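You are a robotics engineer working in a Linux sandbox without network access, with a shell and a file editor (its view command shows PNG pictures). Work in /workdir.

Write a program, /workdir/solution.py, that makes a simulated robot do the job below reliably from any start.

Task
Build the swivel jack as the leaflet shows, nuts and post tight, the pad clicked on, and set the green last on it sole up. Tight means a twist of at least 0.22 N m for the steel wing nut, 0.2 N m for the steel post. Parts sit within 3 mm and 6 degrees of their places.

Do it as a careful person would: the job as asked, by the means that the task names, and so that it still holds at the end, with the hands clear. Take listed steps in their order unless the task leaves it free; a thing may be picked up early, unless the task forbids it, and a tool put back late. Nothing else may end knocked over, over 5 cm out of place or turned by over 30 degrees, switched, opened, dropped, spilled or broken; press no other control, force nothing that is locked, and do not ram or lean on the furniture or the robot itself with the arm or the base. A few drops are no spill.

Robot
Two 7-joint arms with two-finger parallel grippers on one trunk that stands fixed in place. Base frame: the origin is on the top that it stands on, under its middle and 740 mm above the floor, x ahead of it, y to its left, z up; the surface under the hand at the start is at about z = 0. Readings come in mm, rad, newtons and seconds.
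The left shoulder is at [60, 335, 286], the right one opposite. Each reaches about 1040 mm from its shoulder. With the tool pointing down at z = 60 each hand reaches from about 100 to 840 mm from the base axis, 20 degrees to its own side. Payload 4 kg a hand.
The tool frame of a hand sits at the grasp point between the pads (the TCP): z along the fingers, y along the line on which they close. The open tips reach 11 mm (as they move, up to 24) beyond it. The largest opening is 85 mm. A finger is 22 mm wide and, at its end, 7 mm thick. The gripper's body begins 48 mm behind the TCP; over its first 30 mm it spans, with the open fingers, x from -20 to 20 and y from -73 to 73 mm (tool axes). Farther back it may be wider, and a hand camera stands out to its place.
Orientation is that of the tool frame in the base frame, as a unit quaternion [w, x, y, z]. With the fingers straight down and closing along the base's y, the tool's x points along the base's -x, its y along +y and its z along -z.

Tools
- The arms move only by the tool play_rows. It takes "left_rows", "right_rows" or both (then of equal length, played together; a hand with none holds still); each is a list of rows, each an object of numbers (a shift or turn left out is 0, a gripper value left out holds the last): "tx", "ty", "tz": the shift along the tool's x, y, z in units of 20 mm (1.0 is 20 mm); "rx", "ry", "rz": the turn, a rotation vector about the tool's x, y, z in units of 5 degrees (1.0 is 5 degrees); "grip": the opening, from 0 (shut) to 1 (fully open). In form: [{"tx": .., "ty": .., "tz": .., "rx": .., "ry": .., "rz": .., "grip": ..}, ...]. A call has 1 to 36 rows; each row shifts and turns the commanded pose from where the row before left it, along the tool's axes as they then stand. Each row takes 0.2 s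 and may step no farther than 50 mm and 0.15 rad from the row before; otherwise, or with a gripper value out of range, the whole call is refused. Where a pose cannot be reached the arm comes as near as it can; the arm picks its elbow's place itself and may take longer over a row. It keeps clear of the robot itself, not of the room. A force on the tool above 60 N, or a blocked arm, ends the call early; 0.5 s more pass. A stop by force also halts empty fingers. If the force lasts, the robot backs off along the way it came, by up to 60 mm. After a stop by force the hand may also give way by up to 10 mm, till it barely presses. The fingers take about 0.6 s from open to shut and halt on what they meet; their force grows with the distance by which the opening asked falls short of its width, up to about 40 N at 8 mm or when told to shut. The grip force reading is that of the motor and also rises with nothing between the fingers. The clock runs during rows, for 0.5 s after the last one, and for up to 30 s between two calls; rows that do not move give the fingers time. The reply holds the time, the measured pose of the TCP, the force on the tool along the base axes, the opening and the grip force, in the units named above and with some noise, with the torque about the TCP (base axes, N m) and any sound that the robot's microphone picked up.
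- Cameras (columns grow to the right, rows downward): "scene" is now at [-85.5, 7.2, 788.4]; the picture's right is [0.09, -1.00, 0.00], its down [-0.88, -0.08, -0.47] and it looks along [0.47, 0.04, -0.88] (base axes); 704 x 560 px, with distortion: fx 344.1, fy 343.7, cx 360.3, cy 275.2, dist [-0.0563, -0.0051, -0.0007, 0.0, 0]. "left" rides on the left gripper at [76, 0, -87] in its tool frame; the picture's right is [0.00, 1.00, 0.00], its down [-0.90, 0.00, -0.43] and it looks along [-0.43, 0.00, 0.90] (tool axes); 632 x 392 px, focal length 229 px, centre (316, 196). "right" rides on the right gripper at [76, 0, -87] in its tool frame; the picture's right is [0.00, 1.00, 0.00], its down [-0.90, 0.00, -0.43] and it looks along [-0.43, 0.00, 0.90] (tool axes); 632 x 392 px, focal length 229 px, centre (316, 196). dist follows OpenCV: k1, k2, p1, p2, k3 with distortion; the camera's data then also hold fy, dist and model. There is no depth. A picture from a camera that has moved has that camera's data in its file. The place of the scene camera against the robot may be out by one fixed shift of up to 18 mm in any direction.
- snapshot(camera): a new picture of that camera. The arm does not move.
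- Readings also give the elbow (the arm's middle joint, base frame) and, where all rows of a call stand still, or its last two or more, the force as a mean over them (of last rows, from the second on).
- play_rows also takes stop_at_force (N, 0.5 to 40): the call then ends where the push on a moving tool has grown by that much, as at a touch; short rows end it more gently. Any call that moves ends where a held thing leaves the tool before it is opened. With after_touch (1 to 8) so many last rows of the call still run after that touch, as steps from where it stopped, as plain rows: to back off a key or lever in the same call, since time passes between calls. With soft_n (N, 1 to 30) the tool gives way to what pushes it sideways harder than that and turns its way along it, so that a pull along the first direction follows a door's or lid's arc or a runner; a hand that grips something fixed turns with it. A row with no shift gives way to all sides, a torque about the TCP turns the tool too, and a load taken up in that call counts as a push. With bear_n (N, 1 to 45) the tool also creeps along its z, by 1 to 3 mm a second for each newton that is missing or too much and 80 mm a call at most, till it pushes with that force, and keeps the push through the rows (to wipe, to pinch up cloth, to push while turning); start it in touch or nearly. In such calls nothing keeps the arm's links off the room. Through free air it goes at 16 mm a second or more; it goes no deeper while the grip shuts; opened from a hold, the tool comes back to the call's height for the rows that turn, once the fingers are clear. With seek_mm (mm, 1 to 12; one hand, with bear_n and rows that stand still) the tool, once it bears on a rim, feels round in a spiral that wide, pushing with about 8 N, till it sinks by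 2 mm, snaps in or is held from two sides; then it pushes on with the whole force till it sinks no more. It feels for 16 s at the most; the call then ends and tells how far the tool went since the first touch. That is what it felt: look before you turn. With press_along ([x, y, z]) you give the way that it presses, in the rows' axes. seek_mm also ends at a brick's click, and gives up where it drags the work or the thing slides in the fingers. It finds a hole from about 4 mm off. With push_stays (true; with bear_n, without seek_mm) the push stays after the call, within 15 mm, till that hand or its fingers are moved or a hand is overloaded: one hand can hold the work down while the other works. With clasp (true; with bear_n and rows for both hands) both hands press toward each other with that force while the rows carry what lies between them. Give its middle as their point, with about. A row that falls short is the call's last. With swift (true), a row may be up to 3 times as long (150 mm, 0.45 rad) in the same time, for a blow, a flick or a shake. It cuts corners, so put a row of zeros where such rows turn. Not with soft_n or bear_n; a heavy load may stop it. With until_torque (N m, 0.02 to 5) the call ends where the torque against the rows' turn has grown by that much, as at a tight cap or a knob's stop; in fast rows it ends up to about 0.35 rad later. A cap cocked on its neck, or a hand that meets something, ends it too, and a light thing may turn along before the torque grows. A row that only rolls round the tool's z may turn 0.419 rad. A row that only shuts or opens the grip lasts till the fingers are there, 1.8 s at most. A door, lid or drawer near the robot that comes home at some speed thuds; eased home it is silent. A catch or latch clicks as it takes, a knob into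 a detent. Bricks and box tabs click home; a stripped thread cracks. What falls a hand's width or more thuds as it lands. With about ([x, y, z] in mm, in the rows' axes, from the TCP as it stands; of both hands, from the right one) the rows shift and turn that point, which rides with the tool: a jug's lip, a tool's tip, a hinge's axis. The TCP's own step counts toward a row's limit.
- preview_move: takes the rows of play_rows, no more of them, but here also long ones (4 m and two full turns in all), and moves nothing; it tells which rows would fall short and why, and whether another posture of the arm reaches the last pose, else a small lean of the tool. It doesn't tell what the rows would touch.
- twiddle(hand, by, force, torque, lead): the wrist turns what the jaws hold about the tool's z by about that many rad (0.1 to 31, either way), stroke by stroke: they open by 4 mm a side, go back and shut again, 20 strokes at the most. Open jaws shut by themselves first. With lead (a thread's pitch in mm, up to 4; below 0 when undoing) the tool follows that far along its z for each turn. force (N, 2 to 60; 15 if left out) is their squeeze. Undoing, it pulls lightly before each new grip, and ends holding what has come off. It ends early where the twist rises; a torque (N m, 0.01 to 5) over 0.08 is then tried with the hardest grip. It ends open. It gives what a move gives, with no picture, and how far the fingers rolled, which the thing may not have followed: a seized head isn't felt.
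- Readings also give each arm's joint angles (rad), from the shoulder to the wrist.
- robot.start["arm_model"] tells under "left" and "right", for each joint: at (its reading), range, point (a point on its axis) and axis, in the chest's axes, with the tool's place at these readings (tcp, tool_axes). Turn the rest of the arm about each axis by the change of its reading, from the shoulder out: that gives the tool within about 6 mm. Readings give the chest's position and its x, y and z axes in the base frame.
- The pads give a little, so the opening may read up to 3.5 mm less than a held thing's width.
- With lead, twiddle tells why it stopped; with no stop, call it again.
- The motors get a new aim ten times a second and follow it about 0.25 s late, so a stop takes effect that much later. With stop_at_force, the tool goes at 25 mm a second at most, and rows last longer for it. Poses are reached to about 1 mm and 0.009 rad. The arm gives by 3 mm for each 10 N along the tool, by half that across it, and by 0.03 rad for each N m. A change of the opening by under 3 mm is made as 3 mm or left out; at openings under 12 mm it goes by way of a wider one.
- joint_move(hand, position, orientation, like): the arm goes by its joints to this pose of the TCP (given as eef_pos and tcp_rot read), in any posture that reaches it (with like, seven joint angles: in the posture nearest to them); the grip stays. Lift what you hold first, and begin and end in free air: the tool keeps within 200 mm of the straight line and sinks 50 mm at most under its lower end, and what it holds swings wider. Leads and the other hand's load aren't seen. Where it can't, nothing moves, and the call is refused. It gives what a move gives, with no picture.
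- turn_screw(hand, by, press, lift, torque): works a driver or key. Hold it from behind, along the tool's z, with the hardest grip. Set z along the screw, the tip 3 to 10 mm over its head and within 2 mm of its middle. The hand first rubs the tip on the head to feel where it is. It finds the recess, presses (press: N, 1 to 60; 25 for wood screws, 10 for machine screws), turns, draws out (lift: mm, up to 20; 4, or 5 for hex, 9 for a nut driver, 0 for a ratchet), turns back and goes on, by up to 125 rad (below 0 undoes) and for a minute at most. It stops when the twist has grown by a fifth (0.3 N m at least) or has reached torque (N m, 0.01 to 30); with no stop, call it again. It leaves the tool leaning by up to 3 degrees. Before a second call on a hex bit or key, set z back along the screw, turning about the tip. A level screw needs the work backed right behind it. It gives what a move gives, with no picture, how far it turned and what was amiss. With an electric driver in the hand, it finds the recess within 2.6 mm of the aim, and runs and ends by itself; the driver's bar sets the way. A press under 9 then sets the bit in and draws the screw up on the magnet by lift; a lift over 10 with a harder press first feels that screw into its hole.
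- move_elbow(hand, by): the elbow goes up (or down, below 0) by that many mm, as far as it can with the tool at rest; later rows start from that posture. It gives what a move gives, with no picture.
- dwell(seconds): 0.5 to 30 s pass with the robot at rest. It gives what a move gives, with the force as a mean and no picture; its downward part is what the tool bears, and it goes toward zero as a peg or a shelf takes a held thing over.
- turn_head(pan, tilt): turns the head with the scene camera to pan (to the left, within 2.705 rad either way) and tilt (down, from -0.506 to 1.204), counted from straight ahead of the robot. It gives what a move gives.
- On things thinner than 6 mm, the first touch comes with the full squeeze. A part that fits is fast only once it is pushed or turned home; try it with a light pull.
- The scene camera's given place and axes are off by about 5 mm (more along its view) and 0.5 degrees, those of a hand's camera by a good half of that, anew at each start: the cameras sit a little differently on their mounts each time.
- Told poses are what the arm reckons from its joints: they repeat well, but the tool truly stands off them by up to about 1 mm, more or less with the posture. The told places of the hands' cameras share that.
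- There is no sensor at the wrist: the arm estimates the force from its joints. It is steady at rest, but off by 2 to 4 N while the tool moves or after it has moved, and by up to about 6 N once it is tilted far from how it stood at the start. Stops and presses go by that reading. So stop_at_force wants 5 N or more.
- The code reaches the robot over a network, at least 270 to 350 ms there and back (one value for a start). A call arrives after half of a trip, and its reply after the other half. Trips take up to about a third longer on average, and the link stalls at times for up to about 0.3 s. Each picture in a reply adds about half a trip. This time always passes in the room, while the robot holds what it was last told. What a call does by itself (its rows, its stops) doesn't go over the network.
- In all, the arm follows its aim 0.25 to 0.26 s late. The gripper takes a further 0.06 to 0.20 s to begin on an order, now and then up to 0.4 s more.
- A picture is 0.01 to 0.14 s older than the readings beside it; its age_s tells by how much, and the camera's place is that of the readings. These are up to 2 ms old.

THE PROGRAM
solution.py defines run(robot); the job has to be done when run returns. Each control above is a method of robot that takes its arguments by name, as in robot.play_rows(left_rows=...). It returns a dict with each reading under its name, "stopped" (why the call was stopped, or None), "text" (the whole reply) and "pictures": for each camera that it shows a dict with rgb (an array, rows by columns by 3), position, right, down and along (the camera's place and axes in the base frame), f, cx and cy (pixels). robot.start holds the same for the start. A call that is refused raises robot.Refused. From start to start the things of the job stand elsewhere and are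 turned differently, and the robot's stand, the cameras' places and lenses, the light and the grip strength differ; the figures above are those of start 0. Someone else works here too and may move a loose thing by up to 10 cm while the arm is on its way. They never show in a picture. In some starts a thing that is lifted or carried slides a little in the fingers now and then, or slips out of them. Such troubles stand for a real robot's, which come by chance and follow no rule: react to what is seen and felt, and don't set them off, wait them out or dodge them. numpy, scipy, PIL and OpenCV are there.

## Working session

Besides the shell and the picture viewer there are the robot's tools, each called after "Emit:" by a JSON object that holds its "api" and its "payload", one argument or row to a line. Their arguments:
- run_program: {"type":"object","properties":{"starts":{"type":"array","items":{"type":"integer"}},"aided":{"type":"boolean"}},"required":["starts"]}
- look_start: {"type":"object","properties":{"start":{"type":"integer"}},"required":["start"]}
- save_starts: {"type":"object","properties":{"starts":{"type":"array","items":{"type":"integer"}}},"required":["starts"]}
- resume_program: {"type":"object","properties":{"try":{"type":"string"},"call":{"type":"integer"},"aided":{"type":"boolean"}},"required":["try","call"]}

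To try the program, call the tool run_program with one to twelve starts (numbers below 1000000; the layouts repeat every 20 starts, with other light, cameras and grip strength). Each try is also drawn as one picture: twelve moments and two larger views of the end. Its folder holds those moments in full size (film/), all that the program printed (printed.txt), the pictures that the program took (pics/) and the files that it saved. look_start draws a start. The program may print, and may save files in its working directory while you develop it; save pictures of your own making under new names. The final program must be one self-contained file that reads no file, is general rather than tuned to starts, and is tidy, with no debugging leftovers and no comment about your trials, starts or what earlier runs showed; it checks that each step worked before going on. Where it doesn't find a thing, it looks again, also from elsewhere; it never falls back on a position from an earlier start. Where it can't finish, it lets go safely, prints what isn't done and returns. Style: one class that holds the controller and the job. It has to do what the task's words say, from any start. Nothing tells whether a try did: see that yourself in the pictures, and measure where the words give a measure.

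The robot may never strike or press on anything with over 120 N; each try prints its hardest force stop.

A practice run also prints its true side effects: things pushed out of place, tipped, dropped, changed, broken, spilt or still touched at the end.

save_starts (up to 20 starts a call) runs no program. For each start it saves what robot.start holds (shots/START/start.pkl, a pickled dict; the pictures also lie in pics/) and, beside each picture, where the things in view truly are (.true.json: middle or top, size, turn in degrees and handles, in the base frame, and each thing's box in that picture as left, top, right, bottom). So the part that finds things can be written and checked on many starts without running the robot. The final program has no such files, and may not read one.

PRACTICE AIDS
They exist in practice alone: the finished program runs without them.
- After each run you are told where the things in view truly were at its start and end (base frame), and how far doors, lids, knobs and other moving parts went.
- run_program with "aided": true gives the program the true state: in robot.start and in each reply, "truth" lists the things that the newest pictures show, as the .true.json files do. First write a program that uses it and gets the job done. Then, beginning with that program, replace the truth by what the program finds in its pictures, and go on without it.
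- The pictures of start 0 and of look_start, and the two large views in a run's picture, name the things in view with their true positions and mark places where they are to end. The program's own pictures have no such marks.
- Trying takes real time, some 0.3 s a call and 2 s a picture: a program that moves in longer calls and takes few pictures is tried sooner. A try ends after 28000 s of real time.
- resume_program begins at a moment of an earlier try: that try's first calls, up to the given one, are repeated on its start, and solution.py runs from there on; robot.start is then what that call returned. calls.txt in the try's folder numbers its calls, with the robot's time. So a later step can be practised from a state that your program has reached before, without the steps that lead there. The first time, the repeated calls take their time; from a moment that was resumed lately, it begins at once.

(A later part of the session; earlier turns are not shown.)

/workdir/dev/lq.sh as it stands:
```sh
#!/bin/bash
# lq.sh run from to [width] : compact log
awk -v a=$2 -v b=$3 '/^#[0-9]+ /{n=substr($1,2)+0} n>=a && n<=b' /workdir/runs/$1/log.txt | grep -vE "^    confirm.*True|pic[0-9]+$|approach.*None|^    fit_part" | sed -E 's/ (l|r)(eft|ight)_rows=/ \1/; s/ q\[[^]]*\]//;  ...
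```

```bash
cd /workdir; dev/lq.sh 014_start0 606 629 150; echo; dev/lq.sh 014_start5 796 821 150
```

```text
#606 t1172 r1 p[419.2,-251.5,37.0] F[-0.3,0.4,2.4] Mz0.07 w34.4 
#607 t1173 r3 p[419.1,-252.1,76.6] F[-1.3,-0.5,-0.1] Mz-0.06 w34.4 
 take -> True 
#609 t1177 r10 p[250.2,-6.8,221.9] F[-0.9,0.6,0.4] Mz0.04 w34.4 
 regard pad moved [-3.2 -0.4 6.5] turn [0. -2.4 0. ] sup 0.56
 refit_bed [0.3 -0.2 -0.1] yaw-0.00 sup0.62 True
 refit saddle [-0. 0.1 0. ] sup0.41
#612 t1181 r12 p[250.5,-6.5,222.1] F[-0.8,-1.3,0.8] Mz-0.02 w34.4 
#615 t1185 r12 p[250.4,-6.1,222.3] F[-0.2,0.1,1.9] Mz-0.03 w34.4 
 pinpoint moved [-0. 0.1 0. ] share(tool) [-0.1 -0.3 0. ] sup0.41
#616 t1187 r3 p[250.7,-8.0,195.9] F[0.5,0.4,2.2] Mz0.13 w35.6 
#617 t1189 r7 sf=9 p[250.6,-8.1,188.9] F[-2.3,-1.0,6.4] Mz0.13 w36.0 
 lower h=1.7 of 6 off(tool) [-0.3 -0.2]
 slide_in right . [250.7 -8.5 187.2 154.9 -89.2 3.3] -> True 
#618 t1191 r1 p[250.4,-8.3,188.8] F[-1.4,0.5,1.7] Mz0.11 w43.6 
#619 t1192 r3 p[250.8,-8.5,238.1] F[-0.7,0.8,0.4] Mz0.0 w43.6 
 refit_bed [-0.2 0.2 0.1] yaw-0.01 sup0.63 True
 refit pad [-0. -0.5 -0. ] sup0.22
 seated <pad [250. -7.2 156.1 0.1] s0.38> right [250.2 -6.9 156. 0.1] -> True 
===== fit_part pad done at call 620 t 1192.0
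#622 t1194 r1 p[250.2,-7.2,217.1] F[-2.0,-0.1,1.9] Mz0.03 w43.6 
#623 t1196 r1 p[250.2,-7.4,217.2] F[-2.8,-0.5,1.8] Mz0.03 w0.0 
#624 t1197 r2 p[249.8,-7.1,200.9] F[-0.8,1.5,2.0] Mz0.08 w0.0 
#625 t1199 r8 sf=6 p[250.1,-6.3,198.7] F[-0.6,0.5,2.0] Mz0.08 w0.0 r6 FORCE
 lower h=6.6 of 6 off(tool) [-0.8 -0.6]
#626 t1200 r3 bear_n=20 p[250.5,-6.4,198.4] F[-3.5,-2.4,20.6] Mz0.1 w0.0 
#627 t1202 r3 bear_n=32 p[250.6,-6.2,198.3] F[-3.6,-4.8,31.2] Mz0.11 w0.0 
#628 t1203 r3 bear_n=45 p[251.2,-5.5,198.3] F[-5.6,-8.4,46.3] Mz0.12 w0.0 
#629 t1205 r3 p[250.3,-6.7,227.3] F[-0.9,0.8,1.4] Mz-0.02 w0.0 
Traceback (most recent call last):
 File "solution.py",line 1795,in run
 script(J,P)
 ~~~~~~^^^^^
 File "solution.py",line 1832,in script
 J.build()
 ~~~~~~~^^
 File "solution.py",line 1720,in build
 self.click_home(self.fit_part("pad",self.place_on(saddle,0,0,144,6,fine=True)))
 ~~~~~~~~~~~~~~~^^^^^^^^^^^^^^^^^^^^^^^^^^^^^^^^^^^^^^^^^^^^^^^^^^^^^^^^^^^^^^^^^^^^^^
 File "solution.py",line 1770,in f
 r=g(*a,**k); extra=''
 File "solution.py",line 1501,in click_home
 raise RuntimeError(f"the {thing.name} did not click")
RuntimeError: the pad did not click

end 629 cpu 53.710449415

#796 t1275 r3 p[347.9,-124.0,77.7] F[-0.4,-0.1,-1.1] Mz-0.2 w34.5 
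 take -> True 
#798 t1279 r10 p[251.1,92.1,222.1] F[-1.3,0.1,-0.1] Mz-0.12 w33.9 
 regard pad moved [-4. -0.4 6.4] turn [-0. -2.9 -0. ] sup 0.69
 refit_bed [-0. 0.3 0.1] yaw-0.01 sup0.68 True
 refit saddle [-0.1 -0.2 0. ] sup0.64
#801 t1283 r12 p[250.5,92.5,222.9] F[-0.8,0.0,-1.1] Mz-0.05 w33.9 
#804 t1288 r12 p[251.0,92.7,222.4] F[-1.4,0.6,-0.4] Mz-0.11 w33.9 
 pinpoint moved [-0. -0.1 0. ] share(tool) [-0.7 -0.4 0. ] sup0.64
#805 t1290 r3 p[250.2,95.8,196.6] F[0.7,-0.8,0.2] Mz-0.16 w35.7 
#806 t1292 r7 sf=9 p[250.5,96.2,189.7] F[0.3,-0.2,5.8] Mz-0.03 w35.7 
 lower h=1.7 of 6 off(tool) [0.7 0.6]
 slide_in right . [250.3 95.3 188. -88.6 -153.8 -2.2] -> True 
#807 t1294 r1 p[250.5,96.0,189.6] F[0.6,0.4,0.9] Mz-0.02 w43.5 
#808 t1296 r3 p[250.1,95.7,238.3] F[-1.4,0.4,-1.1] Mz-0.35 w43.5 
 refit_bed [0.1 0.1 0. ] yaw0.01 sup0.68 True
 refit pad [-0.2 0.2 -0. ] sup0.12
#811 t1298 r3 p[283.1,38.8,266.9] F[-0.1,-0.4,0.4] Mz-0.28 w85.3 
 refit_bed [0.1 0.7 0.1] yaw-0.02 sup0.66 True
 refit pad [0.2 -0.1 -0. ] sup0.19
 seated <pad [251. 94.5 156.2 -0. ] s0.49> right [250.9 93.6 156.1 -0. ] -> True 
===== fit_part pad done at call 812 t 1298.3
#814 t1301 r3 p[251.2,94.7,217.2] F[-0.5,-0.1,0.7] Mz-0.15 w85.3 
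#815 t1303 r1 p[251.0,94.8,216.9] F[-0.4,-0.3,0.8] Mz-0.16 w0.0 
#816 t1304 r2 p[251.0,94.4,200.5] F[-0.1,0.5,0.4] Mz-0.23 w0.0 
#817 t1306 r8 sf=6 p[251.5,94.6,198.7] F[-1.3,0.1,2.5] Mz-0.2 w0.0 r5 FORCE
 lower h=6.4 of 6 off(tool) [-0.1 0.5]
#818 t1307 r3 bear_n=20 p[251.6,95.0,198.5] F[-1.7,-4.1,20.5] Mz-0.17 w0.0 
#819 t1309 r3 bear_n=32 p[252.0,95.4,198.3] F[-2.8,-7.2,31.4] Mz-0.18 w0.0 
#820 t1310 r3 bear_n=45 p[252.4,95.6,198.2] F[-4.1,-10.9,44.2] Mz-0.17 w0.0 
#821 t1312 r3 p[250.8,94.7,225.4] F[-0.7,-1.1,-0.4] Mz-0.16 w0.0 
Traceback (most recent call last):
 File "solution.py",line 1795,in run
 script(J,P)
 ~~~~~~^^^^^
 File "solution.py",line 1832,in script
 J.build()
 ~~~~~~~^^
 File "solution.py",line 1720,in build
 self.click_home(self.fit_part("pad",self.place_on(saddle,0,0,144,6,fine=True)))
 ~~~~~~~~~~~~~~~^^^^^^^^^^^^^^^^^^^^^^^^^^^^^^^^^^^^^^^^^^^^^^^^^^^^^^^^^^^^^^^^^^^^^^
 File "solution.py",line 1770,in f
 r=g(*a,**k); extra=''
 File "solution.py",line 1501,in click_home
 raise RuntimeError(f"the {thing.name} did not click")
RuntimeError: the pad did not click

end 821 cpu 150.307756778
```

```bash
cd /workdir; awk '/^#[0-9]+ /{n=substr($1,2)+0} n>=117 && n<=320' runs/014_start6/log.txt | grep -E "^    (approach|take|confirm <wing|spot|shun|put_down|lower|regard|pinp)|FAILED|preview" | sed -E 's/ +/ /g; s/\[ /[/g' | cut -c1-210 | head -70
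```

```text
 approach <wing nut [207.3 27.8 8.3 85.1 -34.5 -34.5] s0.37> . -> None 
 approach <wing nut [207.3 27.8 8.3 85.1 -34.5 -34.5] s0.37> . -> None 
 approach <wing nut [207.3 27.8 8.3 85.1 -34.5 -34.5] s0.37> . -> None 
 approach <wing nut [207.3 27.8 8.3 85.1 -34.5 -34.5] s0.37> . -> None 
 approach <wing nut [346.2 -268.6 20.2 81.6 -44.9 -44.9] s0.35> . -> None 
 confirm <wing nut [345.6 -267.2 20.2 71.5 -57.1 -30.7] s0.29> . -> True by [-0.6 1.4 -0. ]
 approach <wing nut [345.6 -267.2 20.2 71.5 -57.1 -30.7] s0.29> . -> <plan left c6.8 at[330.7 -276.4 34.8] lean90 slant0 open56> 
 take <wing nut [345.6 -267.2 20.2 71.5 -57.1 -30.7] s0.29> <plan left c6.8 at[330.7 -276.4 34.8] lean90 slant0 open56> -> True 
 lower h=0.6 of 4 off(tool) [0.6 -0.3]
 spot -> None <wing nut [337.8 -208.8 24.5 16.7 151.6 85.4] s0.31>
 approach <wing nut [337.8 -208.8 24.5 16.7 151.6 85.4] s0.31> . -> None 
 approach <wing nut [337.8 -208.8 24.5 16.7 151.6 85.4] s0.31> . -> None 
 approach <wing nut [337.8 -208.8 24.5 16.7 151.6 85.4] s0.31> . -> None 
 confirm <wing nut [337.6 -208.2 25.1 17.1 153.2 82.7] s0.35> . -> True by [-0.1 0.5 0.6]
 confirm <wing nut [337.2 -208.4 24.3 16.7 150.8 85.5] s0.39> . -> True by [-0.4 -0.1 -0.9]
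 confirm <wing nut [337.4 -208. 24.4 14.9 150.2 85.2] s0.42> . -> True by [0.2 0.4 0.1]
 approach <wing nut [337.4 -208. 24.4 14.9 150.2 85.2] s0.42> . -> <plan right c1.6 at[341.3 -190.5 35.9] lean114 slant7 open56> 
 take <wing nut [337.4 -208. 24.4 14.9 150.2 85.2] s0.42> <plan right c1.6 at[341.3 -190.5 35.9] lean114 slant7 open56> -> True 
 lower h=0.3 of 4 off(tool) [0.1 -0.3]
 approach <wing nut [376.6 312.1 20.2 0.1 -127.2 -127.2] s0.42> . -> None 
 confirm <wing nut [380.9 314.3 20.2 -19. -116.9 -116.7] s0.29> . -> True by [4.3 2.2 -0. ]
 approach <wing nut [380.9 314.3 20.2 -19. -116.9 -116.7] s0.29> . -> <plan left c6.9 at[380.7 331.8 34.8] lean90 slant0 open56> 
 take <wing nut [380.9 314.3 20.2 -19. -116.9 -116.7] s0.29> <plan left c6.9 at[380.7 331.8 34.8] lean90 slant0 open56> -> True 
 lower h=1.3 of 4 off(tool) [1.2 0. ]
 confirm <wing nut [376.9 318.3 12. 0. -0. -0.1] s0.29> . -> False by [0. 0. 0.]
 approach <wing nut [376.9 318.3 12. 0. -0. -0.1] s0.29> . -> None 
 spot -> None <wing nut [377.8 322.6 12. 0. -0. 17.9] s0.31>
 confirm <wing nut [377.7 322.5 12. 0. 0. 18.4] s0.22> . -> True by [-0.1 -0.1 -0. ]
 pinpoint moved [-0.3 -0.2 -0. ] share(tool) [1.2 0.3 -0. ] sup0.29
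 approach <wing nut [377.7 322.5 12. 0. 0. 18.4] s0.22> . -> <plan left c2.0 at[377.2 323.5 47.8] lean0 slant0 open56> 
 take <wing nut [377.7 322.5 12. 0. 0. 18.4] s0.22> <plan left c2.0 at[377.2 323.5 47.8] lean0 slant0 open56> -> True 
 spot -> None <wing nut [208.9 27.5 8.2 85.2 -34.3 -34.3] s0.31> <wing nut [172.5 272.2 8.2 91.5 -21.4 -50. ] s0.28>
 approach <wing nut [208.9 27.5 8.2 85.2 -34.3 -34.3] s0.31> . -> None 
 approach <wing nut [208.9 27.5 8.2 85.2 -34.3 -34.3] s0.31> . -> None 
 approach <wing nut [208.9 27.5 8.2 85.2 -34.3 -34.3] s0.31> . -> None 
 approach <wing nut [208.9 27.5 8.2 85.2 -34.3 -34.3] s0.31> . -> None 
 approach <wing nut [172.5 272.2 8.2 91.5 -21.4 -50. ] s0.28> . -> None 
#199 c0.0 preview_move {'right_rows': 35} right hand would fall short: row 33, 34, 35 (row 33: the arm would meet the robot's body; short by 6.0 mm and 0.035 rad; no clear posture reaches the last pose from her
#200 c0.0 preview_move {'right_rows': 18} right hand would fall short: row 17, 18 (row 17: the arm would meet the robot's body; short by 5.0 mm and 0.017 rad; no clear posture reaches the last pose from here; i
#201 c0.0 preview_move {'right_rows': 20} right hand would fall short: row 17, 18, 19, 20 (row 17: the arm would meet the other arm; short by 25.0 mm and 0.07 rad; no clear posture reaches the last pose from he
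 shun right [160. 259.9 22.8 68.4 -166.5 0. ] -> None 
#202 c0.1 preview_move {'right_rows': 35} right hand would fall short: row 33, 34, 35 (row 33: the arm would meet the robot's body; short by 6.0 mm and 0.035 rad; no clear posture reaches the last pose from her
#203 c0.0 preview_move {'right_rows': 18} right hand would fall short: row 17, 18 (row 17: the arm would meet the robot's body; short by 5.0 mm and 0.017 rad; no clear posture reaches the last pose from here; i
#204 c0.0 preview_move {'right_rows': 20} right hand would fall short: row 17, 18, 19, 20 (row 17: the arm would meet the other arm; short by 25.0 mm and 0.07 rad; no clear posture reaches the last pose from he
 shun right [160. 259.9 22.8 68.4 -166.5 0. ] -> None 
#205 c0.1 preview_move {'right_rows': 35} right hand would fall short: row 33, 34, 35 (row 33: the arm would meet the robot's body; short by 6.0 mm and 0.035 rad; no clear posture reaches the last pose from her
#206 c0.0 preview_move {'right_rows': 18} right hand would fall short: row 17, 18 (row 17: the arm would meet the robot's body; short by 5.0 mm and 0.017 rad; no clear posture reaches the last pose from here; i
#207 c0.0 preview_move {'right_rows': 20} right hand would fall short: row 17, 18, 19, 20 (row 17: the arm would meet the other arm; short by 25.0 mm and 0.07 rad; no clear posture reaches the last pose from he
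 shun right [160. 259.9 22.8 68.4 -166.5 0. ] -> None 
#208 c0.1 preview_move {'right_rows': 35} right hand would fall short: row 33, 34, 35 (row 33: the arm would meet the robot's body; short by 6.0 mm and 0.035 rad; no clear posture reaches the last pose from her
#209 c0.0 preview_move {'right_rows': 18} right hand would fall short: row 17, 18 (row 17: the arm would meet the robot's body; short by 5.0 mm and 0.017 rad; no clear posture reaches the last pose from here; i
#210 c0.0 preview_move {'right_rows': 20} right hand would fall short: row 17, 18, 19, 20 (row 17: the arm would meet the other arm; short by 25.0 mm and 0.07 rad; no clear posture reaches the last pose from he
 shun right [160. 259.9 22.8 68.4 -166.5 0. ] -> None 
#211 c0.1 preview_move {'right_rows': 35} right hand would fall short: row 33, 34, 35 (row 33: the arm would meet the robot's body; short by 6.0 mm and 0.035 rad; no clear posture reaches the last pose from her
#212 c0.0 preview_move {'right_rows': 18} right hand would fall short: row 17, 18 (row 17: the arm would meet the robot's body; short by 5.0 mm and 0.017 rad; no clear posture reaches the last pose from here; i
#213 c0.0 preview_move {'right_rows': 20} right hand would fall short: row 17, 18, 19, 20 (row 17: the arm would meet the other arm; short by 25.0 mm and 0.07 rad; no clear posture reaches the last pose from he
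 shun right [160. 259.9 22.8 68.4 -166.5 0. ] -> None 
#214 c0.1 preview_move {'right_rows': 35} right hand would fall short: row 33, 34, 35 (row 33: the arm would meet the robot's body; short by 6.0 mm and 0.035 rad; no clear posture reaches the last pose from her
#215 c0.0 preview_move {'right_rows': 18} right hand would fall short: row 17, 18 (row 17: the arm would meet the robot's body; short by 5.0 mm and 0.017 rad; no clear posture reaches the last pose from here; i
#216 c0.0 preview_move {'right_rows': 20} right hand would fall short: row 17, 18, 19, 20 (row 17: the arm would meet the other arm; short by 25.0 mm and 0.07 rad; no clear posture reaches the last pose from he
 shun right [160. 259.9 22.8 68.4 -166.5 0. ] -> None 
#217 c0.1 preview_move {'right_rows': 35} right hand would fall short: row 33, 34, 35 (row 33: the arm would meet the robot's body; short by 6.0 mm and 0.035 rad; no clear posture reaches the last pose from her
#218 c0.0 preview_move {'right_rows': 18} right hand would fall short: row 17, 18 (row 17: the arm would meet the robot's body; short by 5.0 mm and 0.017 rad; no clear posture reaches the last pose from here; i
#219 c0.0 preview_move {'right_rows': 20} right hand would fall short: row 17, 18, 19, 20 (row 17: the arm would meet the other arm; short by 25.0 mm and 0.07 rad; no clear posture reaches the last pose from he
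 shun right [160. 259.9 22.8 68.4 -166.5 0. ] -> None 
#220 c0.1 preview_move {'right_rows': 35} right hand would fall short: row 33, 34, 35 (row 33: the arm would meet the robot's body; short by 6.0 mm and 0.035 rad; no clear posture reaches the last pose from her
#221 c0.0 preview_move {'right_rows': 18} right hand would fall short: row 17, 18 (row 17: the arm would meet the robot's body; short by 5.0 mm and 0.017 rad; no clear posture reaches the last pose from here; i
#222 c0.0 preview_move {'right_rows': 20} right hand would fall short: row 17, 18, 19, 20 (row 17: the arm would meet the other arm; short by 25.0 mm and 0.07 rad; no clear posture reaches the last pose from he
 shun right [160. 259.9 22.8 68.4 -166.5 0. ] -> None 
 approach <wing nut [172.5 272.2 8.2 91.5 -21.4 -50. ] s0.28> . -> None 
```

```bash
cd /workdir; ls; wc -l src/*.py dev/*.py; cat src/a_geo.py src/b_kit.py
```

```text
dev
pics
runs
shots
solution.py
src
src_013
start0
view
   181 src/a_geo.py
   120 src/b_kit.py
   148 src/c_vis.py
    87 src/d_find.py
   161 src/e_arm.py
   340 src/g_class.py
   230 src/h_job.py
   381 src/i_put.py
    73 src/k_build.py
    42 dev/base.py
    35 dev/cam.py
    24 dev/carve.py
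    16 dev/carve2.py
    35 dev/carve3.py
    30 dev/col.py
    36 dev/dims.py
    40 dev/dims2.py
    27 dev/dv.py
    62 dev/dw.py
     5 dev/ed.py
    53 dev/fake.py
    78 dev/harness.py
    36 dev/kin.py
     9 dev/mk.py
    16 dev/mont.py
    28 dev/rect.py
    33 dev/s_exp.py
     1 dev/s_full.py
    18 dev/s_pos.py
    23 dev/t1.py
    11 dev/t10.py
    13 dev/t11.py
    14 dev/t12.py
    17 dev/t13.py
    28 dev/t14.py
    13 dev/t15.py
     4 dev/t16.py
    19 dev/t17.py
     4 dev/t18.py
     6 dev/t19.py
    18 dev/t2.py
    11 dev/t20.py
    10 dev/t21.py
    11 dev/t22.py
    28 dev/t23.py
    23 dev/t24.py
    20 dev/t25.py
    20 dev/t26.py
     5 dev/t27.py
    15 dev/t28.py
    35 dev/t29.py
    14 dev/t3.py
    26 dev/t30.py
    16 dev/t31.py
    13 dev/t32.py
    12 dev/t33.py
    27 dev/t4.py
     5 dev/t5.py
     9 dev/t6.py
    11 dev/t7.py
    10 dev/t8.py
    16 dev/t9.py
    18 dev/t_survey.py
   216 dev/vis.py
  3086 total
"""Builds the swivel jack of the leaflet and sets the green last on it, sole up.

Every part has a small solid model. The hand cameras find the parts by colour and measure them by
fitting the models' edges; grips are chosen by checking reach and clearance at both ends of a carry.
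Lengths are in mm, angles in degrees, and poses are 4x4 matrices in the robot's base frame.
"""
import os
from functools import lru_cache
from itertools import chain, islice, product
from types import SimpleNamespace as Record

os.environ.setdefault("OPENBLAS_NUM_THREADS", "1")

import cv2
import numpy as np
from scipy.spatial import ConvexHull
from scipy.spatial.transform import Rotation

UP = np.array([0.0, 0.0, 1.0])
HANDS = ("left", "right")


# ---------------------------------------------------------------- poses

def unit(v):
    return v / np.maximum(np.linalg.norm(v, axis=-1, keepdims=True), 1e-9)


def pose(at=(0, 0, 0), turn=(0, 0, 0)):
    """A pose from a place and a rotation vector or a rotation matrix."""
    out = np.eye(4)
    out[:3, 3] = at
    out[:3, :3] = turn if np.ndim(turn) == 2 else cv2.Rodrigues(np.radians(np.array(turn, float)))[0]
    return out


def spin(angle):
    return pose(turn=(0, 0, angle))


def inverse(T):
    return pose(-T[:3, :3].T @ T[:3, 3], T[:3, :3].T)


def apply(T, points):
    return np.asarray(points, float) @ T[:3, :3].T + T[:3, 3]


def shifted(T, by):
    return pose(T[:3, 3] + by, T[:3, :3])


def twisted(T, shift, turn, centre):
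    """T turned about a point and then shifted."""
    return pose(centre + shift, turn) @ shifted(T, -centre)


def turn_between(A, B):
    """The rotation vector, in A's axes, that leads from A to B."""
    return np.degrees(Rotation.from_matrix(A[:3, :3].T @ B[:3, :3]).as_rotvec())


def gap(A, B):
    return np.linalg.norm(A[:3, 3] - B[:3, 3]), np.linalg.norm(turn_between(A, B))


def tip_over(a, b):
    """The shortest rotation vector that takes direction a to direction b."""
    axis = np.cross(a, b)
    return unit(axis) * np.degrees(np.arctan2(np.linalg.norm(axis), np.dot(a, b)))


def tilt_of(T):
    return np.degrees(np.arccos(np.clip(T[2, 2], -1, 1)))


def slant_of(T):
    """How far the tool is from pointing straight down."""
    return 180 - tilt_of(T)


def heading(v):
    return np.degrees(np.arctan2(v[1], v[0]))


def pointing_down(yaw, lean=0.0):
    """The tool upright, then leaned about the line on which the fingers close."""
    return spin(yaw) @ pose(turn=(0, 180 - lean, 0))


# ---------------------------------------------------------------- solid models

def disc(r, x=0.0, y=0.0, sides=24):
    a = np.arange(sides) * 2 * np.pi / sides
    r = r / np.cos(np.pi / sides) ** 0.7
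    return np.c_[x + r * np.cos(a), y + r * np.sin(a)]


def prism(outlines, low, high):
    outline = np.vstack(outlines)
    return np.vstack([np.c_[outline, np.full(len(outline), z)] for z in (low, high)])


def turned(*profile, x=0.0, y=0.0, sides=24):
    return np.vstack([np.c_[disc(r, x, y, sides), np.full(sides, z)] for r, z in profile])


def box(xs, ys, zs):
    return np.array(list(product(xs, ys, zs)), float)


def slab(length, width, height, radius):
    """A block on z = 0 with all its edges rounded."""
    quarter = np.radians([0, 30, 60, 90])
    bulge = radius * np.array([(np.cos(a) * np.cos(b), np.sin(a) * np.cos(b), np.sin(b)) for a in quarter for b in quarter])
    core = np.array([length, width, height]) / 2 - radius
    return np.vstack([(core + bulge) * signs for signs in product((-1, 1), repeat=3)]) + height / 2 * UP


def solid(colour, points):
    hull = ConvexHull(points)
    return Record(colour=colour, hull=hull, corners=hull.points[hull.vertices],
                  planes=np.unique(hull.equations.round(4), axis=0))


def distance_to(piece, points):
    """How far the points lie outside a convex piece at the least; below zero inside it."""
    return (points @ piece.planes[:, :3].T + piece.planes[:, 3]).max(-1)


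def edge_samples(a, b, first, second, sharp, step):
    count = max(1, round(np.linalg.norm(b - a) / step))
    return [[*(a + (b - a) * (t + 0.5) / count), *(b - a) / count, *first, *second, sharp] for t in range(count)]


def model(pieces, holes=(), marks=(), step=2.0):
    """A shape of convex pieces (colour, points), holes (x, y, radius, low, high) and printed outlines."""
    solids, rows = [solid(*piece) for piece in pieces], []
    for piece in solids:
        hull, mine = piece.hull, []
        for i, around in enumerate(hull.neighbors):
            for k, j in enumerate(around):
                first, second = hull.equations[[i, j], :3]
                if i < j and first @ second < 0.9999:
                    ends = hull.points[np.delete(hull.simplices[i], k)]
                    mine += edge_samples(*ends, first, second, first @ second < 0.6, step)
        mine = np.array(mine)
        for other in solids:
            if other is not piece:
                mine = mine[distance_to(other, mine[:, :3]) > 0.05]
        rows += list(mine)
    lines = [(disc(r, x, y, 16), z, side) for x, y, r, low, high in holes
             for z, side in ((low, -UP), (high, UP)) if z is not None]
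    for outline, z, side in lines + [(outline, z, UP) for outline, z in marks]:
        outline = np.c_[outline, np.full(len(outline), z)]
        for a, b in zip(outline, np.roll(outline, 1, 0)):
            rows += edge_samples(a, b, side, side, True, step)
    rows, corners = np.array(rows, float), np.vstack([piece.corners for piece in solids])
    middle = (corners.min(0) + corners.max(0)) / 2
    return Record(solids=solids, holes=holes, points=rows[:, :3], tangents=rows[:, 3:6], first=rows[:, 6:9],
                  second=rows[:, 9:12], sharp=rows[:, 12] > 0, corners=corners, middle=middle,
                  radius=np.linalg.norm(corners - middle, axis=1).max(), skin=np.vstack([corners, rows[:, :3]]))


def clearance(shape, T, others, enough=10.0):
    """The least gap between a shape and the bench or the other (shape, pose) pairs, up to `enough`."""
    points, back = apply(T, shape.skin), inverse(T)
    low, high = points.min(0), points.max(0)
    least = min(enough, low[2])
    for other, place in others:
        corners = apply(place, other.corners)
        start, end = corners.min(0) - enough, corners.max(0) + enough
        if (start < high).all() and (end > low).all():
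            close = apply(inverse(place), points[((points > start) & (points < end)).all(1)])
            corners = apply(back, corners[((corners > low - enough) & (corners < high + enough)).all(1)])
            for pieces, inside in ((other.solids, close), (shape.solids, corners)):
                if len(inside):
                    least = min(least, *(distance_to(piece, inside).min() for piece in pieces))
    return least


# ---------------------------------------------------------------- the kit

WOOD, GREY, TEAL, GREEN, GOLD, RED = range(6)
UPRIGHT, LYING, UPSIDE_DOWN = (0, 0, 0), (0, 90, 0), (0, 180, 0)
SPINDLE, STUD, INDEX, ROD = -70, 53, 18, 70
STUD_TOP, SPINDLE_TOP, LEAD, TIGHT = 34.7, 57, 1.6, 0.28


def across(low, high, width, x=0, yaw=None, depth=None, slant=57):
    """A hold on an upright line of a part: from any side, or with the jaws closing along y turned by yaw."""
    return Record(frame=pose((x, 0, (low + high) / 2), (0, 0, yaw or 0)), length=high - low, width=width,
                  step=15 if yaw is None else 180, depth=depth or min(15, (high - low) / 2 + 6), slant=slant)


def end_to_end(radius, height):
    """A hold on both ends of a round part that lies with its x downward."""
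    frame = pose((0, 0, height / 2), (0, -90, 0)) @ spin(90)
    return Record(frame=frame, length=1.4 * radius, width=height, step=180, depth=radius + 3, slant=57)


def kind(shape, holds=(), rests=(UPRIGHT,), period=0, reversible=False, floor_gap=1.0, least=0.16):
    """A sort of part, with the ways in which it can be held and in which it rests on a flat floor.

    The part looks the same again after `period` degrees about its z; 0 means that it is round.
    A reversible part is the same either way up. `least` is the likeness at which it counts as seen.
    """
    shape.holds, shape.rests, shape.period, shape.reversible = holds, rests, period, reversible
    shape.colour, shape.floor_gap, shape.least = shape.solids[0].colour, floor_gap, least
    return shape


def tube(colour, outer, inner, height):
    shape = model([(colour, turned((outer, 0), (outer, height)))], [(0, 0, inner, 0, height)])
    long = height > 2 * outer
    return kind(shape, [across(0, height, 2 * outer)] + long * [end_to_end(outer, height)],
                (UPRIGHT,) + long * (LYING,), reversible=True)


def last_shape():
    """The last on its sole with the toe along x: level slices of the heel, upright ones of the forefoot."""
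    def heel(z, back, front, wide, fullness):
        around = disc(1, sides=28)
        x, y = (np.sign(around) * np.abs(around) ** (2 / fullness)).T
        return np.c_[(back + front) / 2 + (front - back) / 2 * x, wide * y, np.full(28, z)]

    def forefoot(x, wide, low, high):
        side = (0.86, 0), (0.97, 0.1), (1, 0.3), (0.92, 0.55), (0.72, 0.8), (0.35, 0.97)
        return [(x, sign * wide * y, low + (high - low) * z) for y, z in side for sign in (-1, 1)]

    rear = [heel(*row) for row in ((0, -106, 0, 27.5, 3), (12, -112, -4, 29.5, 2.8), (38, -111, 5, 28, 2.5),
                                   (65, -105, 3, 25, 2.2), (90, -100, -7.5, 22.3, 2))]
    neck = [heel(z, -101, -7.5, 22.3, 2) for z in (85, LAST_HEIGHT)]
    front = [forefoot(*row) for row in (
        (-50, 28, 0, 65), (-20, 32, 0, 72), (0, 35, 0, 71), (16, 36.5, 0, 57), (32, 39.5, 0, 46), (48, 40, 0, 42),
        (64, 39, 0, 38), (80, 34.5, 1, 34), (95, 25.5, 5, 30.5), (105, 17.5, 5, 27), (111.5, 4, 7, 19))]
    pieces = rear, neck, front[:3], front[2:5], front[4:]
    return model([(GREEN, np.vstack(piece)) for piece in pieces], [(LAST_HOLE, 0, 5.5, None, LAST_HEIGHT)], step=3)


LAST_HOLE, LAST_HEIGHT, WAIST = -65.5, 109, 57
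WING = [(7, 2.4), (11.3, 2.4), (18, 10.4), (19, 17.5), (16.4, 20.7), (11.5, 20.5), (7, 11.7)]
ON_HUB, ON_WINGS = (90, 0, 0), ((89.1, -14.9, 14.9), (89.1, 14.9, -14.9))
BED = kind(model(
    [(GREY, slab(250, 140, 10, 2))]
    + [(GREY, turned((4, 10), (4, STUD_TOP - 2), (3, STUD_TOP), x=SPINDLE, y=y)) for y in (-STUD, STUD)]
    + [(GREY, turned((3, 10), (3, 19.5), (1.7, 21.5), x=INDEX, y=y)) for y in (-38, 38)],
    marks=[([(45, -64.6), (115.6, -64.6), (115.6, -50.1), (45, -50.1)], 10)], step=3), period=360)
THREAD_TIP = model([(GREY, turned((4, -7), (4, -2), (3, 0)))], marks=[(disc(3)[::2], 0)], step=1)
KINDS = {
    "last": kind(last_shape(), [across(86, 109, 45.5, -48, 0)], period=360, least=0.08),
    "swivel arm": kind(model(
        [(TEAL, prism([disc(20), disc(15, 140)], 0, 14)), (GREY, turned((5, 14), (5, 100), (3.5, 102), x=140))],
        [(0, 0, 8.4, 0, 14), (88, 0, 4.2, 0, 14)]), [across(0, 14, 35.5, 64, 0)], period=360),
    "spindle foot": kind(model(
        [(TEAL, prism([disc(15, 0, -STUD), box((-26, 26), (-11, 11), (0,))[:, :2], disc(15, 0, STUD)], 0, 10)),
         (TEAL, turned((20, 10), (20, 18))), (GREY, turned((8, 18), (8, 46.5), (6.5, 48))),
         (GREY, turned((4, 48), (4, SPINDLE_TOP - 2), (3, SPINDLE_TOP)))],
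        [(0, y, 4.5, 0, 10) for y in (-STUD, STUD)]), [across(0, 10, 52, 0, 90)], period=180),
    "saddle": kind(model(
        [(TEAL, turned((12.5, 0), (12.5, 12))), (TEAL, turned((18, 12), (18, 16))),
         (TEAL, turned((5.75, 16), (5.75, 22)))], [(0, 0, 5.5, 0, None)]), [across(11, 17, 36)]),
    "pad": kind(model([(RED, turned((18, 0), (18, 12)))], [(0, 0, 5.5, 0, None)]), [across(0, 12, 36)]),
    "index pin": kind(model(
        [(RED, turned((6.75, 38), (9, 44), (9, 50), (7, 52))), (RED, turned((8, 30), (8, 33), (6.75, 38))),
         (GREY, turned((3, 0), (4, 1.5), (4, 30)))]),
        [across(42, 52, 18), end_to_end(6, 52)], (LYING, UPRIGHT), least=0.1),
    "bearing ring": tube(GOLD, 20, 8.4, 8),
    "spacer": tube(GOLD, 12.5, 5.5, 10),
    "brass pin": kind(model([(GOLD, turned((4.2, 0), (5, 1), (5, 41), (4.2, 42)))]),
                      [across(22, 42, 10), end_to_end(5, 42)], (UPRIGHT, LYING), reversible=True),
    "index block": kind(model(
        [(GREY, slab(24, 100, 26, 3))],
        [(0, y, 3.2 if abs(y) > 20 else 4.25, 0, 26) for y in (-38, -19, 0, 19, 38)]),
        [across(2, 26, 24, 0, 90)], period=180, reversible=True),
    "collar": tube(GREY, 16, 8.5, 8),
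    "sleeve": tube(GREY, 11, 5.5, 58),
    "post": kind(model([(GREY, turned((12.7, 0), (12.7, 28)))], [(0, 0, 5.25, None, 28), (0, 0, 3.8, 0, None)]),
                 [across(6, 28, 25.4), end_to_end(12.7, 28)], (UPRIGHT, LYING)),
    "wing nut": kind(model(
        [(GREY, turned((8.2, 0), (8.2, 9.8)))]
        + [(GREY, [(sign * x, y, z) for x, z in WING for y in (-1.8, 1.8)]) for sign in (-1, 1)],
        [(0, 0, 4.1, 0, 9.8)], step=1.5),
        [across(14, 21, 38, 0, 90, depth=4.5, slant=9)], (*ON_WINGS, ON_HUB, UPRIGHT),
        period=180, floor_gap=0.0, least=0.2),
    "washer": tube(GREY, 11, 4.3, 4),
}
PAIRS, PLATES = ("spacer", "wing nut", "washer"), ("bed", "spindle foot", "index block", "swivel arm")

# What surrounds the bed, in the bed's own frame. Parts can rest on the first three.
BOARD = model([(WOOD, box((-419, 419), (-82.5, 226), (-12, 0)))], step=50)
RACK = model([(WOOD, box((-380, -364), (-46, 45), (0, 8)))], step=50)
HOLDER = model([(WOOD, box((168, 268), (169, 205), (0, 18)))], step=50)
LEAFLET = model([(GREY, [(x, y, z) for x in (-225, 225) for y, z in ((234, -12), (379, 240), (420, 240), (420, -12))]),
                 (GREY, box((-900, 900), (420, 500), (-12, 900)))], step=500)
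FLANNEL = model([(RED, box((434, 700), (-100, 110), (-12, 28)))], step=500)
TRUNK = model([(GREY, turned((52, 0), (52, 130), sides=12)), (GREY, box((-60, 78), (-25, 36), (70, 130))),
               (GREY, turned((46, 130), (46, 800), sides=12))]
              + [(GREY, turned((52, 0), (52, 340), x=60, y=y, sides=12)) for y in (-335, 335)], step=500)
```

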